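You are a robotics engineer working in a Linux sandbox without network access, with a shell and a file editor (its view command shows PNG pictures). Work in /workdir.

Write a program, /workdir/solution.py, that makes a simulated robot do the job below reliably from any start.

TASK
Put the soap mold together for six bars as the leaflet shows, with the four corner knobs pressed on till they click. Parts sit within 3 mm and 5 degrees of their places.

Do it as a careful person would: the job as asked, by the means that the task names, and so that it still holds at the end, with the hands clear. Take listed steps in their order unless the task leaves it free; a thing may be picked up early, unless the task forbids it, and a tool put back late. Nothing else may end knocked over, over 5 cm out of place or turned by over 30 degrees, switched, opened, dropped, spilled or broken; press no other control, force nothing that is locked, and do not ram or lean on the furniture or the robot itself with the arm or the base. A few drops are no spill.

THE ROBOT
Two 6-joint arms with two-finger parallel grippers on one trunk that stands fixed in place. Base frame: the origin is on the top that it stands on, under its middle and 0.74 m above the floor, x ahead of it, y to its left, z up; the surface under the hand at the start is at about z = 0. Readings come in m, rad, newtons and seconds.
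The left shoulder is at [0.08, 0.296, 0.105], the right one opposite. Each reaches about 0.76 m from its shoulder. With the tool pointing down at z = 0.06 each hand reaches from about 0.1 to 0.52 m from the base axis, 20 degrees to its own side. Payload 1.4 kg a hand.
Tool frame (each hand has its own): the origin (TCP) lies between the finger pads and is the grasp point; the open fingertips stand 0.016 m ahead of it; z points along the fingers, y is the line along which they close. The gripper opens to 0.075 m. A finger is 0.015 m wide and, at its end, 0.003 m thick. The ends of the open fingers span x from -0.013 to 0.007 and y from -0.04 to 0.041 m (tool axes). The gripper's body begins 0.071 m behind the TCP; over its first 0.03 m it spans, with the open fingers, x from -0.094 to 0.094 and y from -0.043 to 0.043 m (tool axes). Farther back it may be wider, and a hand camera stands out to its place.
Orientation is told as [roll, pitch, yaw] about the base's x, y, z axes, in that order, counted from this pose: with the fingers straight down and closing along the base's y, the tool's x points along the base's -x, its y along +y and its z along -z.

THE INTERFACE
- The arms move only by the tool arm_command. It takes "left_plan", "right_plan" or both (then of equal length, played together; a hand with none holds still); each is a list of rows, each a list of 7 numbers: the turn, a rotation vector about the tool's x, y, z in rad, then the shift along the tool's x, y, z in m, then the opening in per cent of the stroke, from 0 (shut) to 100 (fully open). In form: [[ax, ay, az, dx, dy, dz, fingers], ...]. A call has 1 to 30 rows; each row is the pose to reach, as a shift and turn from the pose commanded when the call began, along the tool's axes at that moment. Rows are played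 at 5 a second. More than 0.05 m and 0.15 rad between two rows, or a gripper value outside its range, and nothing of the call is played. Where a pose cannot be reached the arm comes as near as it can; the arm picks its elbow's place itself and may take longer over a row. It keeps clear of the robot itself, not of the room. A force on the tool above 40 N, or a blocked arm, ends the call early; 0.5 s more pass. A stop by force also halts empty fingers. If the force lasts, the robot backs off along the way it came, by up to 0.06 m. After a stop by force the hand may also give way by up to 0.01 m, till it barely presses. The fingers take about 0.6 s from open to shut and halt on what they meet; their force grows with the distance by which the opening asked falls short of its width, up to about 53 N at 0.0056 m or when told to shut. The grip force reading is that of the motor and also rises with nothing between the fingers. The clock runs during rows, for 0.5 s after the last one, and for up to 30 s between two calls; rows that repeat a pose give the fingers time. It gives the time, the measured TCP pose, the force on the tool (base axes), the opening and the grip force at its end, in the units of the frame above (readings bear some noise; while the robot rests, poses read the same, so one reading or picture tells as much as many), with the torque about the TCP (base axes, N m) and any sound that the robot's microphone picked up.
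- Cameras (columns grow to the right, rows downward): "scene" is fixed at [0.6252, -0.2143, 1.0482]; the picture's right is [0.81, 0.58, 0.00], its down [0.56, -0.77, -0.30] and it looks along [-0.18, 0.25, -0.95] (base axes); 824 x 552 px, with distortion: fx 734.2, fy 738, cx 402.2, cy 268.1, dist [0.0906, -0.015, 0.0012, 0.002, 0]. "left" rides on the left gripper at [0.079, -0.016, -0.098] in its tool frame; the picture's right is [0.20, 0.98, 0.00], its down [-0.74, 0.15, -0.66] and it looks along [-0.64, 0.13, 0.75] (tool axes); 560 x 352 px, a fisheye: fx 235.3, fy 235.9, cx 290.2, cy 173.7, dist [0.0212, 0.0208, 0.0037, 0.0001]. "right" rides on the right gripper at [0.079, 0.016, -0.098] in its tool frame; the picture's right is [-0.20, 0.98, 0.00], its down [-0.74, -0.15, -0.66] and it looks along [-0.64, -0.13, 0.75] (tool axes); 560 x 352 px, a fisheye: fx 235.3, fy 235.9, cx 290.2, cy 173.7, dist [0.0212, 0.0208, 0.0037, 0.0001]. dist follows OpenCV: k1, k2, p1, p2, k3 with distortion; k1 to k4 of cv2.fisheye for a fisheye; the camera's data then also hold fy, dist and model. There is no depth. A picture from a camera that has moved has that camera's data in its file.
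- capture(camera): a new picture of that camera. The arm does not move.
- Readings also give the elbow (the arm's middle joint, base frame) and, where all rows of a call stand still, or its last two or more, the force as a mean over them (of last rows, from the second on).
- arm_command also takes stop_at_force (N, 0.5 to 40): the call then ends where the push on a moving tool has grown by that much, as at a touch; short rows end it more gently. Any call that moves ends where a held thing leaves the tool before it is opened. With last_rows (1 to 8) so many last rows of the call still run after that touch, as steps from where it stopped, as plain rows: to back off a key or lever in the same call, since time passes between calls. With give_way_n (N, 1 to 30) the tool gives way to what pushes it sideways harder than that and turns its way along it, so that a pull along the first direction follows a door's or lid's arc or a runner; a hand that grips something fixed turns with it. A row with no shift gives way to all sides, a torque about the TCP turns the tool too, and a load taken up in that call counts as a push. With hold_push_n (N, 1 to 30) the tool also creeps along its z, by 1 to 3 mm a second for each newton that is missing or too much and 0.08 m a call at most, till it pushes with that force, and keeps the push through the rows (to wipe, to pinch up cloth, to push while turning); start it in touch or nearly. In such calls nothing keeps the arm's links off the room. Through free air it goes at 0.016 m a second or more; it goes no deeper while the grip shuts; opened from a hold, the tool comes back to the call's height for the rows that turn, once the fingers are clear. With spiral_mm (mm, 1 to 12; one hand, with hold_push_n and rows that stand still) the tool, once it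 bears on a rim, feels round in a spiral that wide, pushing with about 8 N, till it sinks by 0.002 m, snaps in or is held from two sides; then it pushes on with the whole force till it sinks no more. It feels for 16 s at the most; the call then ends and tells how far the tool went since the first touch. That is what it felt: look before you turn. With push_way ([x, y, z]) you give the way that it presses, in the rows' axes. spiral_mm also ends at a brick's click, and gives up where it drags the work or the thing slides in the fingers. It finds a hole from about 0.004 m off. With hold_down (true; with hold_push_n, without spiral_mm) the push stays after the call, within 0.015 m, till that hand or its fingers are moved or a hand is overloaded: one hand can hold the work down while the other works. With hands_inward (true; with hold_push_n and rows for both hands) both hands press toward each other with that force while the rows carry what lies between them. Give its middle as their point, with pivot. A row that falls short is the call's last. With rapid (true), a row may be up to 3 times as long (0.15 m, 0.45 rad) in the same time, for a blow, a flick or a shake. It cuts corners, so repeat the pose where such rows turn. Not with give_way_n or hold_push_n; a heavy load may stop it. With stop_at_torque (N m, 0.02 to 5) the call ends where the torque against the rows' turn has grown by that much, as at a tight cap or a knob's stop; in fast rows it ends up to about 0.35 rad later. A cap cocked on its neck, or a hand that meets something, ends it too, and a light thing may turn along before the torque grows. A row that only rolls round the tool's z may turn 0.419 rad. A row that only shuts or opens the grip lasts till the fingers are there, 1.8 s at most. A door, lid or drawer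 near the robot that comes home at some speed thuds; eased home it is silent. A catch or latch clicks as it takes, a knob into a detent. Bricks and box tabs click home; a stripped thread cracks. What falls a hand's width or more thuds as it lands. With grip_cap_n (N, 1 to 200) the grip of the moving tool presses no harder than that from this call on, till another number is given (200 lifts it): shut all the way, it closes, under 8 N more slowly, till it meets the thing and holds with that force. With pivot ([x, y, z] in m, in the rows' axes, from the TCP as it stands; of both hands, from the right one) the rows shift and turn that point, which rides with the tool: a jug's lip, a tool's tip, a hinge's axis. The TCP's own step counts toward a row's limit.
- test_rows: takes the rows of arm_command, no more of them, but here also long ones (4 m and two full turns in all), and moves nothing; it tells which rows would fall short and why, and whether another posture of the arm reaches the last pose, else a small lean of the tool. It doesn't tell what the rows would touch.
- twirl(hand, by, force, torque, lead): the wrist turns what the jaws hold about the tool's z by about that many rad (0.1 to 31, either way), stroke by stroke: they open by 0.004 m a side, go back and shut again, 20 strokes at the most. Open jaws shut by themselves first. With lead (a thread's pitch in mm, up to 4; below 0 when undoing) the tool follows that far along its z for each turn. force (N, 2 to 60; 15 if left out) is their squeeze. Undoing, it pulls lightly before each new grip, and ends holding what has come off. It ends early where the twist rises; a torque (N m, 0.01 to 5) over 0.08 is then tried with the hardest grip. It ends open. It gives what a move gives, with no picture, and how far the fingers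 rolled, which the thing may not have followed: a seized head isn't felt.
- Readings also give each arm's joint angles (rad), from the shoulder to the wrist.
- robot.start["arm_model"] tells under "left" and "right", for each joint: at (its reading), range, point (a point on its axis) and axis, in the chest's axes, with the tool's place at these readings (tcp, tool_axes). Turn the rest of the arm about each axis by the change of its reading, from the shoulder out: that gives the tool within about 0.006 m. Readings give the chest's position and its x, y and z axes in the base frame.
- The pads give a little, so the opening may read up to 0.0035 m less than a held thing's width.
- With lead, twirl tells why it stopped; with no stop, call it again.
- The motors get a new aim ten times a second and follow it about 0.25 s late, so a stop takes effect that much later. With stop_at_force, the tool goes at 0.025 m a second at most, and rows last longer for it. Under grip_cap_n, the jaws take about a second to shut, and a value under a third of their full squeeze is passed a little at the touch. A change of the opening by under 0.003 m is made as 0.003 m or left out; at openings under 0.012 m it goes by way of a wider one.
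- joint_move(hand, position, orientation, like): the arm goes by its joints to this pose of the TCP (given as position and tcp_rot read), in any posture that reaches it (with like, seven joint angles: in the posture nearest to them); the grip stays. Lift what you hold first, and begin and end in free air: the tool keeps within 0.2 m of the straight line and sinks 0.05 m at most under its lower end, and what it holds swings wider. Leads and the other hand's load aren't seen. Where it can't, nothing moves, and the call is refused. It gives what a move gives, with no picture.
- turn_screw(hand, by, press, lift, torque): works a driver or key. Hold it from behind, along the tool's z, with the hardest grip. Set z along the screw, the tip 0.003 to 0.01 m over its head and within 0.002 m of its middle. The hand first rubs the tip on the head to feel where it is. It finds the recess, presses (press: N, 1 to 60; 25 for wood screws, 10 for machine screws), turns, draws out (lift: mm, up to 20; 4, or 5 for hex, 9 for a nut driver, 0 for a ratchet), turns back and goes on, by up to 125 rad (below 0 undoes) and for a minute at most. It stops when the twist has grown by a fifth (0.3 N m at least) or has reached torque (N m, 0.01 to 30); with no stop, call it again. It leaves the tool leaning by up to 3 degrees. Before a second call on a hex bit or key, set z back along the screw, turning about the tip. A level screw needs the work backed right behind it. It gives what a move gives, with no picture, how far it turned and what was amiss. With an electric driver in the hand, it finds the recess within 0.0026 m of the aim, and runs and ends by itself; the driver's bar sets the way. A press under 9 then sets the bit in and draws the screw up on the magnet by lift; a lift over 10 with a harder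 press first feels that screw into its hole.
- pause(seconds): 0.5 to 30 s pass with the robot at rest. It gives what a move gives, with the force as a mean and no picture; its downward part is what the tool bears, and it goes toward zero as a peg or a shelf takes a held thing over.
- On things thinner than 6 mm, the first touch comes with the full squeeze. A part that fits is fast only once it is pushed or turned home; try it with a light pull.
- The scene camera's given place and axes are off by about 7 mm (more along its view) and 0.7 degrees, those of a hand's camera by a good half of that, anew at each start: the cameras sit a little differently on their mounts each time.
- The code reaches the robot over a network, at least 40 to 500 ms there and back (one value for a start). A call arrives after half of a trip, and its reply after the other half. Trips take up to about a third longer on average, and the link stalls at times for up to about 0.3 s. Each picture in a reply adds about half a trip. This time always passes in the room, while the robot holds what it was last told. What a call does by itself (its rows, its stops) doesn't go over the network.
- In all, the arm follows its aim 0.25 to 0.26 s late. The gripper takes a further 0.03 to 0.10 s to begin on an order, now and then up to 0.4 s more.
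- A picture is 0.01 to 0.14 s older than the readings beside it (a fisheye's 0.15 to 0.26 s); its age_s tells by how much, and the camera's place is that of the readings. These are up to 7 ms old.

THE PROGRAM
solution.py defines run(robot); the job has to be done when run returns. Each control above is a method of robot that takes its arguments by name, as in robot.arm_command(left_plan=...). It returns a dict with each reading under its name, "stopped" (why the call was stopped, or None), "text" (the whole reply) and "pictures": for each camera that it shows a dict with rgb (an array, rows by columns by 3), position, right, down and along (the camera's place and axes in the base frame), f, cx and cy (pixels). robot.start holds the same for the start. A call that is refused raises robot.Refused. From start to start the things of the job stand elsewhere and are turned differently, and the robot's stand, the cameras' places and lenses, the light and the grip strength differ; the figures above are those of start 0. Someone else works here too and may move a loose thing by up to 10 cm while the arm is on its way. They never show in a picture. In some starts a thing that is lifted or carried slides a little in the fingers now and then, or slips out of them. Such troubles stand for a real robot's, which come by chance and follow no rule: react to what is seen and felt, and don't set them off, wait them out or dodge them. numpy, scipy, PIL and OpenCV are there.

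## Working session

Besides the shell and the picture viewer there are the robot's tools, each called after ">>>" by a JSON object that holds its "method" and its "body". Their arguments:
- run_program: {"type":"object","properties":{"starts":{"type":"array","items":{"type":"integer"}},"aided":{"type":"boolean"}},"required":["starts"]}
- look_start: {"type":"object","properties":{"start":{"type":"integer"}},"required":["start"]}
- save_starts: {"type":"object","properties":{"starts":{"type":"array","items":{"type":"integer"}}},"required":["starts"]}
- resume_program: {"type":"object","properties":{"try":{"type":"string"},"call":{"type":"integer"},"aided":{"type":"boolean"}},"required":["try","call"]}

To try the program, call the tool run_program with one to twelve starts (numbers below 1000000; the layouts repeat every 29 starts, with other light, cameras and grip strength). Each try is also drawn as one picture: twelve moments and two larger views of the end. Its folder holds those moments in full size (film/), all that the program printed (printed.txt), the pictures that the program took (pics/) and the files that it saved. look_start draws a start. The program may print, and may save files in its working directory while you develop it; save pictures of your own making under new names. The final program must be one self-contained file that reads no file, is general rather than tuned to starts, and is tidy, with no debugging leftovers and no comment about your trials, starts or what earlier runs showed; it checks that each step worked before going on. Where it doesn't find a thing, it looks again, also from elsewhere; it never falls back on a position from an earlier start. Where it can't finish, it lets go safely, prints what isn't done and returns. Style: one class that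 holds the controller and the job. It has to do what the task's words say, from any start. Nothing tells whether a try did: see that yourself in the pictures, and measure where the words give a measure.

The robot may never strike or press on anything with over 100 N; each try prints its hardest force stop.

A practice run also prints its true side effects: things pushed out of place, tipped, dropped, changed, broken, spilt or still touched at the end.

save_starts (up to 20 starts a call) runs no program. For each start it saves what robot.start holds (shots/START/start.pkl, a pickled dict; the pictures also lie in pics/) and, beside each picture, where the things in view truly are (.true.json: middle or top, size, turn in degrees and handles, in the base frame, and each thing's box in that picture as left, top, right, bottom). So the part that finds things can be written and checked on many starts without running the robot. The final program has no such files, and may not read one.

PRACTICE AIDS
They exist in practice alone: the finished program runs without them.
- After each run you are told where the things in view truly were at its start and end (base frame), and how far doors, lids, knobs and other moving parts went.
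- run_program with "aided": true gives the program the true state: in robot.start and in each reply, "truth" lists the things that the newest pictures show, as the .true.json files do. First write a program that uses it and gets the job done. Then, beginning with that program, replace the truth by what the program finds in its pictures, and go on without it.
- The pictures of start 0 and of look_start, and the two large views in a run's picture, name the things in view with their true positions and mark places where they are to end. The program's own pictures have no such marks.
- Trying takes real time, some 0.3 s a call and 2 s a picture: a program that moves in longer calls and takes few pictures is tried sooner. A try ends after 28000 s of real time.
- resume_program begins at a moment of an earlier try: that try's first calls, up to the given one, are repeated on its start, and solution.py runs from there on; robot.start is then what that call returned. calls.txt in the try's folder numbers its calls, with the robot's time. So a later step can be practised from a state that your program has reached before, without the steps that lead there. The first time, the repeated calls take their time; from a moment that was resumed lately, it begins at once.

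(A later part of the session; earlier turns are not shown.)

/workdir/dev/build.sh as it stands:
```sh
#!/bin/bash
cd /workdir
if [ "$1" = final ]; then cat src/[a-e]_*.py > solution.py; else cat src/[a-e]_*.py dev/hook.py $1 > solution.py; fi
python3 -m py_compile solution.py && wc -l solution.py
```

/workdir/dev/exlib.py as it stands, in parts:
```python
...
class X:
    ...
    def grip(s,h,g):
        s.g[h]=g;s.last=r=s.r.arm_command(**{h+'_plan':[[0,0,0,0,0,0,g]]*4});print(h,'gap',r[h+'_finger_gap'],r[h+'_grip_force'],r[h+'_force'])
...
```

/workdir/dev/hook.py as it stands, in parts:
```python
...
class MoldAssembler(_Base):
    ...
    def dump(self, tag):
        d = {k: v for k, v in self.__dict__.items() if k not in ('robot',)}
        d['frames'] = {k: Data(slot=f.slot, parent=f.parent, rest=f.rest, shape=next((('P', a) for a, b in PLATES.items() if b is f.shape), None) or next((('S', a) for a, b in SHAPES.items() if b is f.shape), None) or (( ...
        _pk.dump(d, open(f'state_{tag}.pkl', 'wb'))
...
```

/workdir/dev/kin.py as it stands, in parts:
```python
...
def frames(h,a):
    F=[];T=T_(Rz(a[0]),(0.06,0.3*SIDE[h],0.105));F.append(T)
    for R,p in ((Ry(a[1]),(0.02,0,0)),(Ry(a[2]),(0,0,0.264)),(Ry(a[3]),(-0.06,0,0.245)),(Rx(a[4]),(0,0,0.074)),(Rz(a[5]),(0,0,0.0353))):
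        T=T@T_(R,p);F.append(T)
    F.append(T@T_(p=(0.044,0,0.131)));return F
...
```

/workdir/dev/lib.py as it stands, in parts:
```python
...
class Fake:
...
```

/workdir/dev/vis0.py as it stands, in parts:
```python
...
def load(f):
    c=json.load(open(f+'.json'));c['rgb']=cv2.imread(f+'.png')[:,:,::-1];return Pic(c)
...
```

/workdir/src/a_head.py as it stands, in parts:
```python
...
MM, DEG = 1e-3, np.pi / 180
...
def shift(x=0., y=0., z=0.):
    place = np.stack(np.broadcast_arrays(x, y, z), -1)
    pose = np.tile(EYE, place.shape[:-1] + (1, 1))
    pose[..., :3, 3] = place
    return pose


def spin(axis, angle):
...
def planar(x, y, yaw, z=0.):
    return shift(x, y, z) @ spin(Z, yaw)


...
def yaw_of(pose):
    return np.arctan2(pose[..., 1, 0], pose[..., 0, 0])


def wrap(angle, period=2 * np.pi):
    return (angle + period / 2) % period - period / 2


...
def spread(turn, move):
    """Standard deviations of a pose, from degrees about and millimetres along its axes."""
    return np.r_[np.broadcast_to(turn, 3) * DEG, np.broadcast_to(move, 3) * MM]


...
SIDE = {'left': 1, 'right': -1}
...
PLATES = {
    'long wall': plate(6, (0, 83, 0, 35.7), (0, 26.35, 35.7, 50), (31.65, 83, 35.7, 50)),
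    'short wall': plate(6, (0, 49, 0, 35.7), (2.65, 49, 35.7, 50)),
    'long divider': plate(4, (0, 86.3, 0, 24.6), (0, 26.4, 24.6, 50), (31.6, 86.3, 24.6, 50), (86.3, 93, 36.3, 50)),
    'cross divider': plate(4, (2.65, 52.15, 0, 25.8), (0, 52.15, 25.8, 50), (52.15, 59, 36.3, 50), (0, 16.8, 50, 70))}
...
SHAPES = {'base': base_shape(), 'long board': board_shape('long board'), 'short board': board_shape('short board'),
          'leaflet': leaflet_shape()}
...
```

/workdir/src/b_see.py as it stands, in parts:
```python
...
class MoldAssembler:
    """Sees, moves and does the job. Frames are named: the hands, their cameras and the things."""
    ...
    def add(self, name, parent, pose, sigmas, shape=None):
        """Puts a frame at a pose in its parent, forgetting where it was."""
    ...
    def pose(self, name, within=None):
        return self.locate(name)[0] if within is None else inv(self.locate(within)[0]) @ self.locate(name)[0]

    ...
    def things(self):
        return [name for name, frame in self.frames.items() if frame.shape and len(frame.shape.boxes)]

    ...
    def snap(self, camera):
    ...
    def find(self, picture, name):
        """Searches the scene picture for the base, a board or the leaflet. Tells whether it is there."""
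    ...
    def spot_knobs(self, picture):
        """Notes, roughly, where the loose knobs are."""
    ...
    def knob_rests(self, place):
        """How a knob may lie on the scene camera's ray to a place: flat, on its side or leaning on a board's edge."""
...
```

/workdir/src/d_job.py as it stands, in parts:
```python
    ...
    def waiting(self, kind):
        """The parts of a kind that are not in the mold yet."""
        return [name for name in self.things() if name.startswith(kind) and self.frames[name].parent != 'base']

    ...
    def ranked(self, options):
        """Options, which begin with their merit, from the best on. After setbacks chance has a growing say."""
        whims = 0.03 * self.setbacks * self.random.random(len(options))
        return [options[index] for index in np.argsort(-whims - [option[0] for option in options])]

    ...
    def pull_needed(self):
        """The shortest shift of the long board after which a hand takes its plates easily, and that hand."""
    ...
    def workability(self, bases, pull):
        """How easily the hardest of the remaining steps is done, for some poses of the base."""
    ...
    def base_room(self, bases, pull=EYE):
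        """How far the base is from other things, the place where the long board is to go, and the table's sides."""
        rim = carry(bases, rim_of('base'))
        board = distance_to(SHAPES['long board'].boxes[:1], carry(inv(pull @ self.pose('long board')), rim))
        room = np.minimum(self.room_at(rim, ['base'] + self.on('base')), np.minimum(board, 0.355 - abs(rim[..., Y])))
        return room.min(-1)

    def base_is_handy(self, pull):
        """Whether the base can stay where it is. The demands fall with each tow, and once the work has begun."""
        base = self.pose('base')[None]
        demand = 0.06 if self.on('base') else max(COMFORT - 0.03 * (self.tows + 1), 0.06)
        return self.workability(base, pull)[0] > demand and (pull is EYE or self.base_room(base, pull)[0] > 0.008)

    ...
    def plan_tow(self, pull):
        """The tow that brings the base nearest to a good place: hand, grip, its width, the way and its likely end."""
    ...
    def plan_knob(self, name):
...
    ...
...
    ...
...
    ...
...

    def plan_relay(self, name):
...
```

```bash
        raise RuntimeError('there is no way to bring the base within reach')

    def tow_grip(self, handle, way):
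        """A free hand and a grip on a handle with which it can follow the base along a way."""
        base, (point, headings, width) = self.pose('base'), handle
        grips = shift(*point) @ pointing(*mesh(headings, np.arange(0, 51, 5) * DEG).T)
        poses = np.r_[(shift(z=0.05) @ base)[None], base[None], way[1::3], shift(z=0.03) @ way[-1:]]
        options = [(min(ease, 0.3) - 0.2 * grip[Z, X] ** 2, hand, grip) for hand in SIDE if not self.on(hand)
                   for ease, grip in zip(self.ease(hand, poses[:, None] @ grips).min(0), grips) if ease > 0.1]
        for _, hand, grip in self.ranked(options):
            joints = joints_for(hand, poses @ grip)
            if (self.clearance(hand, joints[:2], width + SPARE).min() > 0.006
                    and self.clearance(hand, joints, width, self.family('base')).min() > 0.015):
                return hand, grip
        return None, None

    def plan_plate(self, kind):
        """The hand, the plate of a kind and the grip with which one gets into the mold most easily."""
        options, grips = [], plate_grips(kind)
        for hand, part, seat in product(SIDE, self.waiting(kind), self.free_seats(kind)):
            fetch = self.plate_ease(hand, kind, self.pose(part))
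            place = self.plate_ease(hand, kind, self.pose('base') @ seat)
            for end, way, tilt in product(range(2), range(2), range(len(TILTS))):
                ease = min(fetch[end, tilt], place[way, tilt])
                if ease > 0:
                    options.append((min(ease, 0.3) - 0.15 * abs(TILTS[tilt] - 35 * DEG), hand, part, grips[end, tilt],
                                    self.pose('base') @ seat @ grips[way, tilt]))
        for _, hand, part, grip, last in self.ranked(options):
            tools = np.array([self.pose(part) @ grip, last])
            if self.clearance(hand, joints_for(hand, tools), 0.02, [part]).min() > 2 * MM:
                return hand, part, grip
        raise RuntimeError(f'no hand reaches both a {kind} and its place')

    def choose_seat(self, hand, part):
        """The seat, turned the right way, into which the held part goes most easily, or None."""
        options = []
        for seat in self.free_seats(part[:-2]):
            turns = HALF_TURNS
            if part in KNOBS:
                heading = yaw_of(self.holding_at(hand, part, seat) @ DOWN)
                turns = spin(Z, heading_to(hand, (self.pose('base') @ seat)[None, :3, 3]) - heading)
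            for turned in seat @ turns:
                tool = self.holding_at(hand, part, turned)
                ease = self.hover_ease(hand, tool, 0.04 if part in KNOBS else HOVER)
                if ease > 0.01 and self.clearance(hand, joints_for(hand, tool), 0.02, [part]) > 0:
                    options.append((ease, turned))
        return self.ranked(options)[0][1] if options else None

    # ------------------------------------------------------------ making room to work

    def reach_for(self, hand, name, grip, gap, height=0.055):
        """Opens the fingers and brings them down to a grip on a thing, looking from above and from close by."""
        self.opening[hand] = 100 * gap / OPEN
        self.travel(hand, shift(z=height) @ self.pose(name) @ grip)
        self.look(hand, name, wide=True)
        self.steer(hand, shift(z=0.55 * height) @ self.pose(name) @ grip)
        self.look(hand, name)
        self.steer(hand, shift(z=0.006) @ self.pose(name) @ grip)
        for _ in range(3):
            miss = self.steer(hand, self.pose(name) @ grip)
            if miss < 1.5 * MM:
                break
        log('     reach miss', ((self.pose(hand) - self.pose(name) @ grip)[:3, 3] / MM).round(1))
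        if miss > 4 * MM:
            raise RuntimeError(f'the {hand} hand does not get at the {name}')

    def close_on(self, hand, name, width):
        self.set_gap(hand, 0)
        if not self.holds(hand, width):
            raise RuntimeError(f'the {hand} hand has not got hold of the {name}')

    def holds(self, hand, width):
        return max(width - 3.5 * MM, 1.5 * MM) < self.gap(hand) < width + 3 * MM

    def tow_base(self, pull):
        """Tows the base towards a place where the remaining steps are within easy reach."""
        hand, grip, width, way, end = self.plan_tow(pull)
        self.reach_for(hand, 'base', grip, width + SPARE, 0.05)
        self.close_on(hand, 'base', width)
        tools = shift(z=0.004) @ way @ grip
        move = (tools[-1] - tools[0])[:3, 3]
        log('   tow plan', end[:2, 3], round(yaw_of(end) / DEG), 'from', self.pose('base')[:2, 3], round(yaw_of(self.pose('base')) / DEG))
        self.tows += 1
        self.follow(hand, self.aim(hand, np.r_[tools, shift(*move / norm(move) * 0.028) @ tools[-1:]]), 0.012, 3)
        self.relax(hand)
        self.set_gap(hand, width + SPARE)
        self.add('base', None, end, spread(FLAT + (8,), (15, 15, 0.2)))
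        self.rise(hand, 0.05)

    def pull_board(self, hand, pull):
        """Draws the long board within reach by one of its plates, which jams in its clips when it is leant."""
        options = []
        for part, turn, tilt in product(self.family('long board')[1:], HALF_TURNS, np.arange(30, 61, 3) * DEG):
            grip = turn @ shift(0.012 - self.frames[part].shape.half, 0, 0.042) @ pointing(0, tilt)
            tool = self.pose(part) @ grip
            ease = min(self.ease(hand, tool), self.ease(hand, shift(z=0.035) @ tool) + 0.03, 0.15)
            options.append((ease - 0.2 * tilt, part, grip))
        _, part, grip = max(options, key=lambda option: option[0])
        self.reach_for(hand, part, grip, 0.04, 0.035)
        self.close_on(hand, part, self.frames[part].shape.thickness)
        self.board_home = self.pose('long board') if self.board_home is None else self.board_home
        plate, move = self.pose(part), pull[:3, 3]
        log('   pull', move, 'from', self.pose('long board')[:2, 3], round(yaw_of(self.pose('long board')) / DEG))
        leant = plate @ spin(X, -LEAN * np.sign(self.pose(part, 'long board')[Y, 3])) @ grip
        shares = np.linspace(0, 1 + 0.02 / norm(move), 8)
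        tools = shift(*np.outer(move, shares)) @ leant @ spin(Y, -np.minimum(shares, 0.5) * 20 * DEG)
        self.follow(hand, self.aim(hand, tools), 0.008, 3)
        self.glide(hand, pull @ plate @ grip @ spin(Y, -10 * DEG))
        self.relax(hand)
        self.set_gap(hand, 0.03)
        self.add('long board', None, pull @ self.pose('long board'), spread(FLAT + (4,), (15, 10, 0.2)))
        self.doubt(part, spread(0, (10, 0, 0)))
        self.rise(hand, 0.05)

    def board_strayed(self):
        if self.board_home is None:
            return False
        error = self.pose('long board') - self.board_home
        return norm(error[:2, 3]) > 0.025 or norm(error[:2, X]) > 15 * DEG

    def push_board(self):
        """Pushes the long board back to its place with the tips of the open fingers."""
        board = self.pose('long board')
        move = (self.board_home - board)[:3, 3] * [1, 1, 0]
        turn = max(HALF_TURNS, key=lambda turn: (board @ turn)[:3, X] @ move)
        way = between(board, self.board_home, np.linspace(0, 1, 7)) @ turn @ shift(-0.115, 0, 3 * MM)
        way = np.r_[way[:1] @ shift(-0.018), way[1:], way[-1:] @ shift(0.008)]
        options = []
        for hand, first, last in product(SIDE, PRESS_TILTS, TILTS[:4]):
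            tools = way @ pointing(0, np.linspace(first, last, len(way))) @ shift(-4 * MM, 0, -16 * MM)
            room = self.clearance(hand, joints_for(hand, shift(z=0.004) @ tools), OPEN, ['long board']).min()
            ease = self.ease(hand, tools).min()
            options.append((min(ease, 0.2) + 20 * min(room, 0.002) - 0.1 * (first + last), hand, tools))
        merit, hand, tools = max(options, key=lambda option: option[0])
        log('   push', move, round(merit, 2), hand, np.arccos(-tools[[0, -1], 2, 2]) / DEG)
        self.opening[hand] = 100
        self.travel(hand, shift(z=0.04) @ tools[0])
        self.look(hand, 'long board')
        tools = self.pose('long board') @ inv(board) @ tools
        self.steer(hand, shift(z=0.01) @ tools[0])
        self.steer(hand, tools[0])
        self.follow(hand, self.aim(hand, tools[1:]) + self.trim[hand], 0.012)
        self.glide(hand, shift(*-0.02 * move / norm(move)) @ self.pose(hand))
        self.add('long board', None, self.board_home, spread(FLAT + (4,), (15, 10, 0.2)))
        self.rise(hand, 0.05)

    # ------------------------------------------------------------ taking and placing

    def take(self, hand, part, grip, gap):
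        """Grips a part; from then on it rides with the hand, squared up between the pads."""
        self.reach_for(hand, part, grip, gap)
        error = to_vector(self.pose(part, hand) @ grip)
        self.close_on(hand, part, self.frames[part].shape.thickness)
        self.add(part, hand, from_vector(error * [0, 1, 0, 1, 0, 1]) @ inv(grip), GRIPPED)

    def holding_at(self, hand, part, pose):
        """The tool poses that put the held part at some poses on the base."""
        return self.pose('base') @ pose @ inv(self.pose(part, hand))

    def offset(self, part, seat):
        """How a part is turned and shifted against its seat."""
        return to_vector(inv(seat) @ self.pose(part, 'base'))

    def line_up(self, hand, part, seat, height):
        """Brings a held part down to a height over its seat in steps, each making up for what the last one missed."""
        for above, look in ((11, False), (7, True), (3.5, False), (0, False)):
            self.steer(hand, self.holding_at(hand, part, seat @ shift(z=height + above * MM)))
            if look:
                self.look(hand, 'base')
        log('   aligned', (self.offset(part, seat) / spread(1, 1)).round(1))

    def sway(self, hand, part, seat, size):
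        """Rubs a held part about over its seat under a light, straight push."""
        height, rows = self.offset(part, seat)[5], np.arange(1, 31)[:, None]
        waves = np.sin(2 * np.pi * rows / [11, 9, 13, 15, 6.5, 4] + self.random.uniform(0, 6, 6))
        waves *= spread((0.3, 0.4, 0.4), (2, 2, 0.7)) * size * np.sqrt(abs(np.sin(np.pi * rows / len(rows))))
        joints = self.aim(hand, self.holding_at(hand, part, seat @ shift(z=height) @ from_vector(waves)))
        self.follow(hand, joints + windup(hand, self.joints[hand], self.pose(part)[:3, 3], [0, 0, -2.5]))
        self.look(hand, 'base')

    def lower(self, hand, part, seat, low):
        """Lets a held part down towards its seat, swaying it ever wider where it hangs. Tells whether it got low."""
        stuck = 0
        while stuck < 4 and self.offset(part, seat)[5] > low + 0.7 * MM * stuck:
            height = self.offset(part, seat)[5]
            if stuck:
                self.sway(hand, part, seat, stuck + 0.3)
            else:
                self.glide(hand, self.holding_at(hand, part, seat @ shift(z=max(height - 0.01, low - 0.004))), 0.003)
            log('   down', stuck, (self.offset(part, seat) / spread(1, 1)).round(1))
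            stuck = 0 if height - self.offset(part, seat)[5] > 2.5 * MM else stuck + 1
        return stuck < 4

    def deliver(self, hand, part):
        """Puts the held part where it belongs."""
        seat = self.choose_seat(hand, part)
        if part in KNOBS:
            upright = seat is not None and -0.05 < -self.holding_at(hand, part, seat)[Z, X] < 0.7
            return self.put_on(hand, part, seat) if upright else self.lay_down(hand, part)
        if seat is None:
            raise RuntimeError(f'the {hand} hand cannot reach a place for the {part}')
        self.insert(hand, part, seat)

    # ------------------------------------------------------------ the plates

    def fit_plate(self, kind):
        hand, part, grip = self.plan_plate(kind)
        board = self.frames[part].parent
        self.take(hand, part, grip, 0.034)
        self.relax(hand)
        self.doubt(board, spread(FLAT + (1,), (2, 2, 0)))
        self.rise(hand, 0.025, 0.005)
        self.rise(hand, HOVER - 0.02)
        self.deliver(hand, part)

    def insert(self, hand, part, seat):
        self.travel(hand, self.holding_at(hand, part, seat @ shift(z=HOVER)))
        self.look(hand, 'base')
        height = 0.054
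        for _ in range(4):
            self.line_up(hand, part, seat, height)
            if self.lower(hand, part, seat, 1.5 * MM) or self.offset(part, seat)[5] < 8 * MM:
                break
            height = self.offset(part, seat)[5] + 8 * MM
        else:
            raise RuntimeError(f'the {part} does not go in')
        self.relax(hand)
        self.set_gap(hand, 0.02)
        self.add(part, 'base', seat, spread((1, 1, 0.5), (0.6, 0.6, 3)))
        self.rise(hand, 0.06)
        self.look(hand, part)
        log('   end', part, (self.offset(part, seat) / spread(1, 1)).round(1))

    # ------------------------------------------------------------ the knobs

    def knob_grips(self, hand, name, tilts):
        """Clear and easy tool poses at a loose knob: their ease, their tilts and the poses."""
        pose = self.pose(name)
        axis = pose[:3, Z] * np.sign(pose[Z, Z] + 1e-9)
        flat, lean = axis[Z] > 0.98, norm(axis[:2])
        headings, tilts = mesh(HEADINGS if flat else np.arctan2(axis[Y], axis[X]) + np.array([0, np.pi]), tilts).T
        tools = pinching(pose[:3, 3] + 6 * MM * lean * axis[Z] * axis, headings, tilts, (3 + 4 * lean ** 2) * MM)
        ways = shift(z=np.array([0, 0.025, 0.05]))[:, None] @ tools
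        ease = self.ease(hand, ways).min(0)
        some = np.flatnonzero(ease > 0.05)
        room = self.clearance(hand, joints_for(hand, ways[:, some]), KNOB_GAP, [name]).min(0, initial=1)
        ease, some = (np.minimum(ease[some], 0.3) + 15 * np.minimum(room - 0.004, 0))[room > 0], some[room > 0]
        return ease, tilts[some], tools[some]

    def pressing(self, hand):
        """For each tilt, how well a hand presses a knob onto the free post where that is easiest."""
        places = np.array([(self.pose('base') @ seat)[:3, 3] for seat in self.free_seats('knob')])
        ease = self.hover_ease(hand, pinching(places, heading_to(hand, places), PRESS_TILTS[:, None]), 0.04)
        return np.minimum(ease.max(1), 0.25) - 0.3 * abs(PRESS_TILTS - 15 * DEG)

    def plan_knob(self, name):
        """The best way to take a knob that lies flat straight to a post: merit, hand and the tool's pose."""
        options = []
        for hand in SIDE if self.pose(name)[Z, Z] > 0.98 else ():
            merits = self.pressing(hand)
            for ease, tilt, tool in zip(*self.knob_grips(hand, name, PRESS_TILTS)):
                merit = min(ease, merits[abs(PRESS_TILTS - tilt).argmin()]) - 0.01 * abs(joints_for(hand, tool)[5])
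                options += [(merit, hand, tool)] * int(merit > 0.03)
        return self.ranked(options)[0] if options else (0, None, None)

    def laying_spots(self, name):
        """Free places on the boards from where a knob is easy to bring to a post."""
        grid = mesh(np.arange(-0.08, 0.081, 0.02), np.arange(-0.09, 0.091, 0.03), [0.024])
        spots = np.concatenate([carry(self.pose(board), grid) for board in STANDS])
        spots = spots[self.room_at(spots + [0, 0, 0.026], [name]) > 0.0395]
        fetch = np.max([np.minimum(self.ease(hand, pinching(spots, heading_to(hand, spots), PRESS_TILTS[:, None])),
                                   self.pressing(hand)[:, None]).max(0) for hand in SIDE], 0)
        return spots[fetch > fetch.max() - 0.03]

    def layings(self, hand, held, spots):
        """Tool poses that set a knob, held in some pose, down on one of the spots as flat as may be, with merits."""
        downs = pointing(*mesh(HEADINGS, KNOB_TILTS).T)
        knobs = downs @ held
        lean = np.arccos(np.clip(knobs[:, Z, Z], -1, 1))
        lift = BOARD_TOP + knob_height(lean) + MM - knobs[:, Z, 3]
        some = np.flatnonzero(lean < lean.min() + 25 * DEG)
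        spot = spots[self.random.integers(len(spots), size=len(some))]
        tools = shift(spot[:, X], spot[:, Y], lift[some]) @ downs[some]
        ease = self.hover_ease(hand, tools, 0.04)
        merits = np.minimum(ease, 0.2) - 0.3 * np.maximum(lean[some] - 10 * DEG, 0)
        return list(zip(merits[ease > 0.03], tools[ease > 0.03]))

    def can_lay(self, hand, name, tool):
        return self.clearance(hand, joints_for(hand, shift(z=3 * MM) @ tool), KNOB_GAP, [name]) > 0

    def plan_relay(self, name):
        """The hand and the tool's pose with which a knob is best taken to be laid flat where it is easy to fetch."""
        spots = self.laying_spots(name)
        options = [(merit + min(ease - 0.2, 0), hand, tool, end) for hand in SIDE
                   for ease, _, tool in zip(*self.knob_grips(hand, name, KNOB_TILTS))
                   for merit, end in self.layings(hand, inv(tool) @ self.pose(name), spots)]
        for _, hand, tool, end in self.ranked(options):
            if self.can_lay(hand, name, end):
                return hand, tool
        raise RuntimeError(f'no hand gets at the {name}')

    def inspect(self, name):
        """Looks at a loose knob from close by, with the hand that is likely to take it."""
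        _, hand, tool = self.plan_knob(name)
        views = [(1, hand, shift(z=0.05) @ tool)] if hand else []
        for hand in SIDE:
            tools = pinching(self.pose(name)[:3, 3] + [0, 0, 0.06], *mesh(HEADINGS, PRESS_TILTS).T)
            joints = joints_for(hand, tools)
            merits = np.minimum(self.ease(hand, tools), 10 * self.clearance(hand, joints, KNOB_GAP).clip(-1, 0.025))
            views += [(merit - 0.02 * abs(turn), hand, tool) for merit, turn, tool in zip(merits, joints[:, 5], tools)]
        _, hand, tool = self.ranked(views)[0]
        self.opening[hand] = 100 * KNOB_GAP / OPEN
        self.travel(hand, tool)
        picture = self.snap(hand)
        self.learn(picture, self.in_sight(picture, ['base', *STANDS]))
        if not self.make_out(picture, name):
            raise RuntimeError(f'the {name} is not where it was expected')
        self.tell_faces(picture, name)

    def tell_faces(self, picture, name):
        """Turns a knob's frame over if the picture shows that its hole is on the other side. Tells whether it did."""
        eye = self.pose(picture.camera, name)[:3, 3]
        wrong = abs(eye[Z]) > 0.4 * norm(eye) and self.hole_shows(picture, name) != (eye[Z] < 0)
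        if wrong:
            self.add(name, None, self.pose(name) @ spin(Y, np.pi), spread((3, 3, 0), 2))
        return wrong

    def fit_knob(self):
        """Takes the handiest knob: straight to a post if it can be, else to a better place."""
        if not self.waiting('knob'):
            self.mirages.clear()
            raise RuntimeError('no loose knob is in sight')
        name = max(self.waiting('knob'), key=lambda name: self.plan_knob(name)[0])
        self.inspect(name)
        merit, hand, tool = self.plan_knob(name)
        log('   knob plan', name, round(merit, 2), hand, self.pose(name)[:3, 3], self.pose(name)[:3, 2])
        if hand:
            self.take(hand, name, inv(self.pose(name)) @ tool, KNOB_GAP)
            self.rise(hand, 0.04)
            return self.deliver(hand, name)
        for _ in range(2):
            hand, tool = self.plan_relay(name)
            self.travel(hand, shift(z=0.04) @ tool)
            if not self.tell_faces(self.look(hand, name, wide=True), name):
                self.take(hand, name, inv(self.pose(name)) @ tool, KNOB_GAP)
                self.rise(hand, 0.04)
                return self.lay_down(hand, name)
        raise RuntimeError(f'it is not clear which way round the {name} lies')

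    def lay_down(self, hand, name):
        """Sets the held knob down, as flat as may be, where it is easy to fetch."""
        spots = self.laying_spots(name)
        options = [option for _ in range(5) for option in self.layings(hand, self.pose(name, hand), spots)]
        end = next((tool for _, tool in self.ranked(options) if self.can_lay(hand, name, tool)), None)
        if end is None:
            raise RuntimeError(f'there is no place to lay the {name} down')
        self.travel(hand, shift(z=0.04) @ end)
        self.steer(hand, shift(z=0.01) @ end)
        self.glide(hand, end)
        self.set_gap(hand, KNOB_GAP)
        self.add(name, None, self.pose(name), spread(5, 3))
        self.rise(hand, 0.04)

    def put_on(self, hand, name, seat):
        """Sets the held knob on its pin and presses it home."""
        self.travel(hand, self.holding_at(hand, name, seat @ shift(z=0.035)))
        self.look(hand, 'base')
        self.heard = ''
        for _ in range(3):
            self.line_up(hand, name, seat, 0.0135)
            if self.lower(hand, name, seat, 5 * MM) and self.press(hand, name, seat):
                break
        else:
            self.rise(hand, 0.04)
            self.lay_down(hand, name)
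            raise RuntimeError(f'the {name} does not go onto its pin')
        self.set_gap(hand, KNOB_GAP)
        self.add(name, 'base', seat, spread((1, 1, 0), (0.5, 0.5, 3)))
        self.rise(hand, 0.04)
        self.look(hand, name)
        log('   end', name, (self.offset(name, seat) / spread(1, 1)).round(1))

    def clicked(self):
        return 'snap' in self.heard or 'click' in self.heard

    def press(self, hand, name, seat):
        """Presses a held knob down its pin ever harder. Tells whether it has clicked."""
        joints, force = self.aim(hand, self.holding_at(hand, name, seat)), 0
        newton = windup(hand, joints, self.pose(name)[:3, 3], [0, 0, -1])
        while force < 36 and not self.clicked():
            self.follow(hand, joints + np.outer(force + np.linspace(0, 4, 4)[1:], newton))
            force += 4
        log('   pressed', force, self.clicked(), (self.offset(name, seat) / spread(1, 1)).round(1), self.reading[hand + '_force'])
        self.follow(hand, joints + np.outer(np.linspace(force, 0, 8)[1:], newton))
        return self.clicked()

    # ------------------------------------------------------------ the job

    def left_to_do(self):
        return [kind for kind in SEATS for _ in self.free_seats(kind)]

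    def advance(self):
        """Does the step that the state of the job calls for. Tells whether there was one."""
        kinds, (pull, puller) = self.left_to_do(), self.pull_needed()
        loads = [(hand, part) for hand in SIDE for part in self.on(hand)]
        if kinds and not self.base_is_handy(pull):
            self.tow_base(pull)
        elif loads:
            self.deliver(*loads[0])
        elif pull is not EYE:
            self.pull_board(puller, pull)
        elif kinds and kinds[0] in PLATES:
            self.fit_plate(kinds[0])
        elif self.board_strayed():
            self.push_board()
        elif kinds:
            self.fit_knob()
        else:
            return False
        return True

    def withdraw(self):
        """After a mishap: keeps the parts that are still held, lets go of anything else and lifts the hands."""
        for hand in SIDE:
            for part in self.on(hand):
                if not self.holds(hand, self.frames[part].shape.thickness):
                    self.add(part, None, self.pose(part), spread(10, 30))
                    if part in PLATES or part[:-2] in PLATES: raise KeyError('plate lost')
            if abs(self.joints[hand] - self.homes[hand]).max() > 0.1:
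                self.relax(hand)
                if not self.on(hand):
                    self.set_gap(hand, min(self.gap(hand) + 0.014, OPEN))
                self.rise(hand, max(0.15 - self.pose(hand)[Z, 3], 0))

    def run(self):
        self.prepare()
        least, steps, mishap = np.inf, 0, None
        while self.setbacks < 8 and steps < 16:
            try:
                if mishap:
                    self.withdraw()
                mishap = None
                self.survey()
                if not self.advance():
                    return print('The mold is put together.')
            except (RuntimeError, self.robot.Refused) as error:
                mishap = error
                self.setbacks += 1
                log('!! mishap', error)
                self.mishap_hook()
            steps += 1
            if 'base' in self.frames and len(self.left_to_do()) < least:
                least, steps, self.setbacks = len(self.left_to_do()), 0, 0
        print('Not done:', ', '.join(self.left_to_do()), mishap)
E
python3 - <<'E'
def sub(path, old, new, count=1):
    s=open(path).read()
    assert s.count(old)>=1, (path, old)
    open(path,'w').write(s.replace(old,new,count))
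A='/workdir/src/a_head.py'
sub(A,'''# ---------------------------------------------------------------- poses (all''','''def mesh(*ranges):
    """All combinations of the values, one a row."""
    return np.array(list(product(*ranges)), float)


def piecewise(function, rows, size=400):
    """Applies a function to many rows a few at a time, which spares memory."""
    return np.concatenate([function(rows[first:first + size]) for first in range(0, max(len(rows), 1), size)])


# ---------------------------------------------------------------- poses (all''')
sub(A,"kind='knob')","kind='knob', thickness=2 * KNOB_RADIUS)")
sub(A,"KNOB_GAP = 0.046\n","KNOB_GAP = 0.046\nSPARE = 0.026\nLEAN = 17 * DEG\n")
H='/workdir/dev/hook.py'
s=open(H).read()
s=s.replace('''        if name in ('bring_base', 'bring_board', 'return_board'):
            for n in SHAPES:
                if n in self.frames: log('    ', n, self.pose(n)[:3, 3], round(yaw_of(self.pose(n)) / DEG, 1))
            for h in SIDE: log('     bias', h, (self.bias(h) / DEG).round(1))
''','''        if name == 'survey':
            log('   at', ' | '.join(f'{n} {self.pose(n)[:2, 3]} {yaw_of(self.pose(n)) / DEG:.0f}' for n in list(SHAPES)[:3]), 'knobs', len(self.waiting('knob')))
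''')
s=s.replace("('survey', 'bring_base', 'bring_board', 'fit_plate', 'insert', 'reach_for', 'close_on', 'fit_knob', 'return_board', 'press', 'lay_flat', 'recover', 'inspect')","('survey', 'tow_base', 'pull_board', 'fit_plate', 'insert', 'reach_for', 'fit_knob', 'push_board', 'put_on', 'lay_down', 'withdraw', 'inspect')")
s=s.replace("    def look(self, hand, *needed",'''    def mishap_hook(self):
        log(''.join(_tb.format_exc().split('\\n')[-8:-2:3]))
        for c in ('scene', 'left', 'right'):
            if c == 'scene' or abs(self.joints[c] - self.homes[c]).max() > 0.1:
                p = self.snap(c)
                cv2.imwrite(f'm{p.n:03d}_{c}.jpg', _overlay(self, p, self.things()))
        self.mishaps = getattr(self, 'mishaps', 0) + 1
        if self.mishaps > MAX_MISHAPS: raise KeyError('too many mishaps')
    def look(self, hand, *needed''')
s=s.replace("DUMP = True","DUMP = True\nMAX_MISHAPS = 5")
s=s.replace('''            if 'truth' in rep: s.truth = rep['truth']
''','''            if 'truth' in rep: s.truth = rep['truth']
            if k == 'arm_command' and TRACE: print(s.n, round(rep['clock'], 1), *[x for h in SIDE if h + '_plan' in kw for x in (h, rep[h + '_position'], rep[h + '_tcp_rot'], rep[h + '_force'], rep[h + '_finger_gap'])], file=TRACE, flush=True)
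''').replace("def log(*a):","TRACE = open('trace.txt', 'w')\ndef log(*a):")
open(H,'w').write(s)
E
dev/build.sh; export OMP_NUM_THREADS=1 OPENBLAS_NUM_THREADS=1; cat dev/t4.py dev/t5.py | head -50; python3 - <<'E'
import numpy as np
exec(open('/workdir/src/a_head.py').read())
print(spin(X,0.3)[:3,Z])
E
```

```text
1757 solution.py
from lib import *
def truthworld(n):
    r=Fake(n);m=MoldAssembler(r);t0=json.load(open(f'/workdir/shots/{n}/pics/000_scene.true.json'))['things']
    pic=m.snap('scene')
    for name in ('long board','short board','base'): m.find(pic,name)
    lf=[x for x in t0 if 'leaflet' in x['name']]
    m.add('leaflet',None,planar(*lf[0]['centre'][:2],lf[0].get('yaw',0)*DEG) if lf else planar(0.64,0.22,-90*DEG),spread(0,0),SHAPES['leaflet'])
    for k,x in enumerate([x for x in t0 if 'knob' in x['name']]): m.add(f'knob {k}',None,shift(*x['centre']),spread(0,0),KNOB)
    for h in SIDE: m.joints[h]=np.array([m.joints[h][0],-0.55,1.7,1.35,0,0])
    return m
if __name__=='__main__':
  for n in map(int,sys.argv[1:]):
    m=truthworld(n);t=time.time();pull,h=m.pull_needed();o=f'{n} pull {pull[:2,3]} '
    f=lambda T:f'({T[0,3]:.2f},{T[1,3]:.2f},{wrap(yaw_of(T),np.pi)/DEG:.0f})'
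    for c in range(5):
        b=m.pose('base')[None];w=m.workability(b,pull)[0];room=m.base_room(b,pull)[0];o+=f'{f(b[0])} w{w:.2f} r{room*1000:.0f} '
        if w>COMFORT-0.03*(c+1) and (pull is EYE or room>0.008): break
        try: hand,grip,way,end=m.plan_tow(pull)
        except RuntimeError as e: o+=str(e);break
        o+=f'[{hand[0]} t{np.arcsin(-grip[2,0])/DEG:.0f}] {m.base_room(way).min()*1000:.0f} ';m.add('base',None,end,spread(0,0))
    print(o,f'{time.time()-t:.1f}s',flush=True)
from t4 import *
def world(n):
    r=Fake(n);m=MoldAssembler(r);pic=m.snap('scene');f=f'/tmp/world{n}.pkl'
    if os.path.exists(f):
        m.state,m.cov,fr=pickle.load(open(f,'rb'))
        for k,(slot,parent,rest) in fr.items(): m.frames[k]=Data(slot=slot,parent=parent,rest=rest,shape=SHAPES.get(k) or PLATES.get(k[:-2]))
    else:
        for name in ('long board','short board','base'): m.find(pic,name)
        lf=[x for x in r.true if 'leaflet' in x['name']]
        m.add('leaflet',None,planar(*lf[0]['centre'][:2],lf[0].get('yaw',0)*DEG) if lf else planar(0.64,0.22,-90*DEG),spread(0,0),SHAPES['leaflet'])
        pickle.dump((m.state,m.cov,{k:(v.slot,v.parent,v.rest) for k,v in m.frames.items()}),open(f,'wb'))
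    sb=min([x for x in r.true if x['name']=='parts board'],key=lambda x:norm(m.pose('short board')[:2,3]-x['centre'][:2]))
    off=np.r_[m.pose('short board')[:2,3]-sb['centre'][:2],0]
    return r,m,pic,off
if __name__=='__main__':
  for n in map(int,sys.argv[1:]):
    r,m,pic,off=world(n);K=np.array([x['centre'] for x in r.true if 'knob' in x['name']])+off
    S=m.dark_spots(pic)
    print(n,' '.join(f"{v:.2f}"+(f'{s[:2].round(2)}' if norm(K[:,:2]-s[:2],axis=1).min()>0.012 else '*') for s,v in zip(S[:6],m.votes)),flush=True)
[ 0.         -0.29552021  0.95533649]
```

```bash
cd /workdir && export OMP_NUM_THREADS=1 OPENBLAS_NUM_THREADS=1; sed -i 's/spin(X, -LEAN \* np.sign/spin(X, LEAN * np.sign/' src/d_job.py; dev/build.sh; cat > dev/t4.py <<'E'
from lib import *
def world(n):
    r=Fake(n);m=MoldAssembler(r);pic=m.snap('scene');f=f'/tmp/world{n}.pkl'
    if os.path.exists(f):
        m.state,m.cov,fr=pickle.load(open(f,'rb'))
        for k,(slot,parent,rest) in fr.items(): m.frames[k]=Data(slot=slot,parent=parent,rest=rest,shape=SHAPES.get(k) or PLATES.get(k[:-2]))
    else:
        for name in ('long board','short board','base'): m.find(pic,name)
        lf=[x for x in r.true if 'leaflet' in x['name']]
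        m.add('leaflet',None,planar(*lf[0]['centre'][:2],lf[0].get('yaw',0)*DEG) if lf else planar(0.64,0.22,-90*DEG),spread(0,0),SHAPES['leaflet'])
        pickle.dump((m.state,m.cov,{k:(v.slot,v.parent,v.rest) for k,v in m.frames.items()}),open(f,'wb'))
    sb=min([x for x in r.true if x['name']=='parts board'],key=lambda x:norm(m.pose('short board')[:2,3]-x['centre'][:2]))
    off=np.r_[m.pose('short board')[:2,3]-sb['centre'][:2],0]
    m.spot_knobs(pic)
    for h in SIDE: m.joints[h]=m.homes[h]=np.array([m.joints[h][0],-0.55,1.4,1.35,0,0])
    return r,m,pic,off
if __name__=='__main__':
  import resource
  for n in map(int,sys.argv[1:]):
    r,m,pic,off=world(n);t=time.time();pull,h=m.pull_needed();o=f'{n} pull {pull[:2,3]} '
    f=lambda T:f'({T[0,3]:.2f},{T[1,3]:.2f},{wrap(yaw_of(T),np.pi)/DEG:.0f})'
    for c in range(5):
        b=m.pose('base')[None];w=m.workability(b,pull)[0];room=m.base_room(b,pull)[0];o+=f'{f(b[0])} w{w:.2f} r{room*1000:.0f} '
        if m.base_is_handy(pull): break
        try: hand,grip,width,way,end=m.plan_tow(pull)
        except RuntimeError as e: o+=str(e);break
        o+=f'[{hand[0]} t{np.arcsin(-grip[2,0])/DEG:.0f}] {m.base_room(way).min()*1000:.0f} ';m.add('base',None,end,spread(0,0));m.tows+=1
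    print(o,f'{time.time()-t:.1f}s',resource.getrusage(0).ru_maxrss//1024,flush=True)
E
cat > dev/t7.py <<'E'
from t4 import *
for n in map(int,sys.argv[1:]):
    r,m,pic,off=world(n)
    for k in m.things():
        if k[:-2] in PLATES: m.frames[k].shape=None
    if m.pose('base')[0,3]>0.44 and m.pose('short board')[1,3]<0.3: m.add('base',None,planar(0.43,-0.17,-60*DEG),spread(0,0))
    K=[x for x in r.true if 'knob' in x['name']]
    for name in m.waiting('knob'):
        x=min(K,key=lambda x:norm(m.pose(name)[:2,3]-off[:2]-x['centre'][:2]));c=np.array(x['centre'])+off
        rests=[p for p,s in m.knob_rests(c) if abs(np.arccos(p[2,2])/DEG-x['tilt'])<15 and abs(p[2,3]-c[2])<0.004]
        if not rests: print(n,name,'no rest',x);continue
        m.add(name,None,rests[0],spread(0,0))
    o=f'{n}'
    for name in m.waiting('knob'):
        merit,hand,tool=m.plan_knob(name)
        if hand: o+=f' {hand[0]}{merit:.2f}';continue
        P=m.pose(name);side=abs(P[2,2])<0.3
        o+=f' [{P[:2,3]} t{np.arccos(P[2,2])/DEG:.0f}'
        for turn in (np.arange(0,360,45) if side else [0]):
            m.add(name,None,shift(*P[:3,3])@spin(Z,turn*DEG)@shift(*-P[:3,3])@P,spread(0,0))
            try:
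                hand,tool=m.plan_relay(name);held=inv(tool)@m.pose(name);sp=m.laying_spots(name)
                end=next((t for _,t in m.ranked([q for _ in range(5) for q in m.layings(hand,held,sp)]) if m.can_lay(hand,name,t)),None)
                o+=f' {hand[0]}{np.arccos(min(1,(end@held)[2,2]))/DEG:.0f}'
            except RuntimeError as e: o+=' X'
        o+=']'
    print(o,flush=True)
E
(python3 dev/t4.py $(seq 0 28) > /tmp/t4.txt 2>&1 &) ; python3 dev/t7.py $(seq 0 28); sleep 20; cat /tmp/t4.txt
```

```text
1757 solution.py
0 r0.24 r0.25 [[0.354 0.152] t32 l2] r0.25
1 r0.25 r0.25 r0.25 [[0.17  0.222] t32 l8]
2 l0.25 l0.25 [[0.348 0.367] t32 l8] l0.25
3 r0.18 [[0.093 0.078] t32 r8] r0.25 r0.25
4 [[0.101 0.155] t32 l3] [[0.345 0.074] t32 r7] [[0.348 0.169] t32 l2] r0.25
5 r0.25 r0.25 r0.25 r0.25
6 [[0.099 0.039] t32 r17] r0.25 r0.25 [[0.349 0.219] t88 l38 l58 X l48 l13 l13 X l38]
7 r0.25 r0.25 [[0.113 0.218] t32 r22] r0.25
8 r0.25 r0.25 r0.25 r0.22
9 r0.25 r0.25 [[0.088 0.052] t88 l8 X X X r63 X X X] [[0.343 0.16 ] t32 l7]
10 [[ 0.1 -0. ] t32 r22] r0.25 [[0.349 0.182] t32 l2] [[0.136 0.218] t32 r17]
11 [[0.094 0.104] t32 l3] r0.25 r0.25 r0.25
12 r0.25 r0.25 l0.18 r0.25
13 [[ 0.338 -0.011] t32 r7] r0.22 [[0.08  0.075] t88 l13 l13 X r63 r43 l68 X r8] r0.25
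14 [[0.117 0.002] t32 l7] [[0.365 0.055] t32 l7] r0.25 r0.25
15 r0.25 r0.25 r0.25 r0.25
16 r0.25 r0.25 r0.25 [[0.35  0.014] t88 l43 l13 X l13 l8 r8 X r33]
17 r0.25 r0.25 [[0.097 0.127] t32 l3] [[0.358 0.13 ] t88 l38 l23 X l8 r8 r8 X l43]
18 [[0.095 0.088] t32 l3] r0.25 r0.25 [[0.165 0.227] t32 l8]
19 r0.25 [[0.358 0.21 ] t32 l7] r0.25 r0.25
20 r0.25 r0.25 r0.25 r0.19
21 [[0.128 0.018] t32 l7] r0.25 [[0.123 0.217] t32 l2] r0.25
22 l0.25 l0.25 [[0.277 0.625] t88 X l43 l43 l28 X l8 l8 l13] l0.25
23 r0.25 r0.25 r0.25 r0.25
24 r0.25 r0.25 [[0.104 0.178] t32 l8] r0.25
25 [[0.435 0.593] t32 l2] l0.25 l0.25 l0.25
26 [[0.09  0.132] t32 l2] r0.25 r0.25 [[0.35  0.099] t88 l38 l23 X l13 l8 l8 X l43]
27 [[0.087 0.101] t32 l7] r0.25 r0.25 [[0.192 0.223] t32 l7]
28 r0.25 [[0.156 0.223] t32 l2] r0.25 [[0.35  0.128] t32 l7]
0 pull [-0.15  -0.005] (0.54,0.00,84) w-0.03 r-2 [r t25] -2 (0.45,-0.18,-69) w0.37 r45  3.8s 169
1 pull [-0.14   0.007] (0.51,0.08,-62) w-0.03 r-2 [r t35] 20 (0.47,-0.19,-67) w0.29 r32  5.2s 186
2 pull [0. 0.] (0.31,0.22,-1) w0.12 r58 [l t-0] 63 (0.32,0.18,9) w0.36 r74  4.3s 186
3 pull [-0.19  -0.007] (0.48,0.03,7) w-0.03 r-2 [r t45] 21 (0.45,-0.16,-47) w0.27 r14  4.8s 187
4 pull [-0.15   0.001] (0.54,0.01,71) w-0.03 r-2 [r t25] -2 (0.43,-0.18,-72) w0.39 r46  4.0s 187
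5 pull [-0.14  -0.003] (0.50,0.05,19) w-0.03 r-2 [l t50] 16 (0.44,-0.14,-31) w0.25 r42  4.5s 187
6 pull [-0.139 -0.014] (0.51,0.05,-56) w-0.03 r-2 [r t30] 26 (0.46,-0.18,-69) w0.34 r35  4.0s 187
```

```bash
sleep 45; cat /tmp/t4.txt | tail -23
```

```text
0 pull [-0.15  -0.005] (0.54,0.00,84) w-0.03 r-2 [r t25] -2 (0.45,-0.18,-69) w0.37 r45  3.8s 169
1 pull [-0.14   0.007] (0.51,0.08,-62) w-0.03 r-2 [r t35] 20 (0.47,-0.19,-67) w0.29 r32  5.2s 186
2 pull [0. 0.] (0.31,0.22,-1) w0.12 r58 [l t-0] 63 (0.32,0.18,9) w0.36 r74  4.3s 186
3 pull [-0.19  -0.007] (0.48,0.03,7) w-0.03 r-2 [r t45] 21 (0.45,-0.16,-47) w0.27 r14  4.8s 187
4 pull [-0.15   0.001] (0.54,0.01,71) w-0.03 r-2 [r t25] -2 (0.43,-0.18,-72) w0.39 r46  4.0s 187
5 pull [-0.14  -0.003] (0.50,0.05,19) w-0.03 r-2 [l t50] 16 (0.44,-0.14,-31) w0.25 r42  4.5s 187
6 pull [-0.139 -0.014] (0.51,0.05,-56) w-0.03 r-2 [r t30] 26 (0.46,-0.18,-69) w0.34 r35  4.0s 187
7 pull [-0.14  -0.002] (0.50,0.01,-4) w-0.03 r-2 [r t45] 22 (0.47,-0.17,-51) w0.22 r50  3.8s 187
8 pull [-0.14   0.007] (0.49,0.07,-34) w-0.03 r-2 [r t35] 26 (0.46,-0.17,-62) w0.31 r30  4.9s 187
9 pull [-0.129 -0.012] (0.49,0.01,69) w-0.03 r-2 [r t40] 30 (0.44,-0.17,-61) w0.39 r54  4.0s 187
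10 pull [-0.13   0.007] (0.51,-0.01,-11) w-0.03 r-2 [r t45] 20 (0.43,-0.15,-59) w0.39 r46  5.1s 187
11 pull [-0.1    0.001] (0.45,0.08,-79) w-0.03 r-2 [r t20] 43 (0.45,-0.17,-80) w0.24 r43  6.2s 187
12 pull [-0.178 -0.026] (0.48,-0.00,-60) w-0.03 r-2 [r t20] 17 (0.45,-0.20,-67) w0.34 r22  3.5s 187
13 pull [-0.15 -0.01] (0.47,0.00,74) w-0.03 r-2 [r t35] 19 (0.46,-0.18,-64) w0.35 r13  5.1s 187
14 pull [-0.119 -0.013] (0.53,0.00,-88) w-0.03 r-2 [l t35] 21 (0.45,-0.17,-52) w0.33 r49  4.3s 187
15 pull [-0.11  -0.004] (0.48,0.01,2) w-0.03 r-2 [r t40] 22 (0.43,-0.17,-51) w0.41 r56  4.8s 187
16 pull [-0.12  -0.007] (0.51,0.08,-2) w-0.03 r-2 [r t50] -1 (0.45,-0.16,-35) w0.22 r57  5.4s 187
17 pull [-0.109 -0.015] (0.50,0.07,-90) w-0.03 r-2 [r t25] 20 (0.46,-0.19,-68) w0.31 r38  4.2s 187
18 pull [-0.15  -0.009] (0.50,0.04,69) w-0.03 r-2 [r t50] 24 (0.45,-0.13,-60) w0.34 r38  4.0s 187
19 pull [-0.179 -0.018] (0.51,0.10,-10) w-0.03 r-2 [l t45] -2 (0.43,-0.12,-67) w0.39 r12  5.3s 187
```

```bash
cd /workdir && python3 - <<'E'
H='/workdir/dev/hook.py'
s=open(H).read()
s=s.replace('''            if 'truth' in rep: s.truth = rep['truth']
''','''            if 'truth' in rep and k == 'capture':
                s.truth = rep['truth']
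                T = s.truth['things'] if isinstance(s.truth, dict) else s.truth
                print(s.n, kw['camera'], ' | '.join(f"{t['name']} {t.get('centre')} {t.get('yaw')} {t.get('tilt')}" for t in T), file=TRUTH, flush=True)
''').replace("TRACE = open(","TRUTH = open('truth.txt', 'w')\nTRACE = open(")
open(H,'w').write(s)
E
dev/build.sh; sleep 30; tail -9 /tmp/t4.txt; free -m; df -h /workdir | tail -1; du -sh runs
```

```text
1761 solution.py
19 pull [-0.179 -0.018] (0.51,0.10,-10) w-0.03 r-2 [l t45] -2 (0.43,-0.12,-67) w0.39 r12  5.3s 187
20 pull [-0.15  -0.006] (0.52,0.09,10) w-0.03 r-2 [l t50] 24 (0.47,-0.09,-49) w-0.03 r7 [r t15] 38 (0.44,-0.14,-61) w0.37 r40  8.9s 187
21 pull [-0.139 -0.018] (0.51,0.06,58) w-0.03 r-2 [l t30] 14 (0.45,-0.16,-80) w0.25 r8 [r t25] 37 (0.42,-0.19,-70) w0.40 r37  7.7s 187
22 pull [0. 0.] (0.32,0.23,21) w0.39 r19  0.0s 187
23 pull [-0.16   0.001] (0.50,0.09,-13) w-0.03 r-2 [l t45] -2 (0.45,-0.10,-59) w0.27 r-2 [r t10] 14 (0.47,-0.18,-54) w0.25 r33  9.2s 187
24 pull [-0.15   0.005] (0.50,0.06,-15) w-0.03 r-2 [r t50] -1 (0.44,-0.20,-42) w0.34 r29  5.0s 187
25 pull [0. 0.] (0.42,0.21,88) w-0.03 r29 [l t15] 30 (0.41,0.19,80) w0.29 r39  5.3s 187
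26 pull [-0.129 -0.017] (0.49,0.09,-16) w-0.03 r-2 [r t50] 20 (0.46,-0.16,-60) w0.28 r52  4.5s 188
27 pull [-0.138 -0.02 ] (0.49,0.02,69) w-0.03 r-2 [r t45] 27 (0.44,-0.16,-60) w0.38 r42  4.6s 188
               total        used        free      shared  buff/cache   available
Mem:            3984         464        3285          13         456        3520
Swap:              0           0           0
/dev/vda        252G  2.4G   79G   3% /
431M	runs
```

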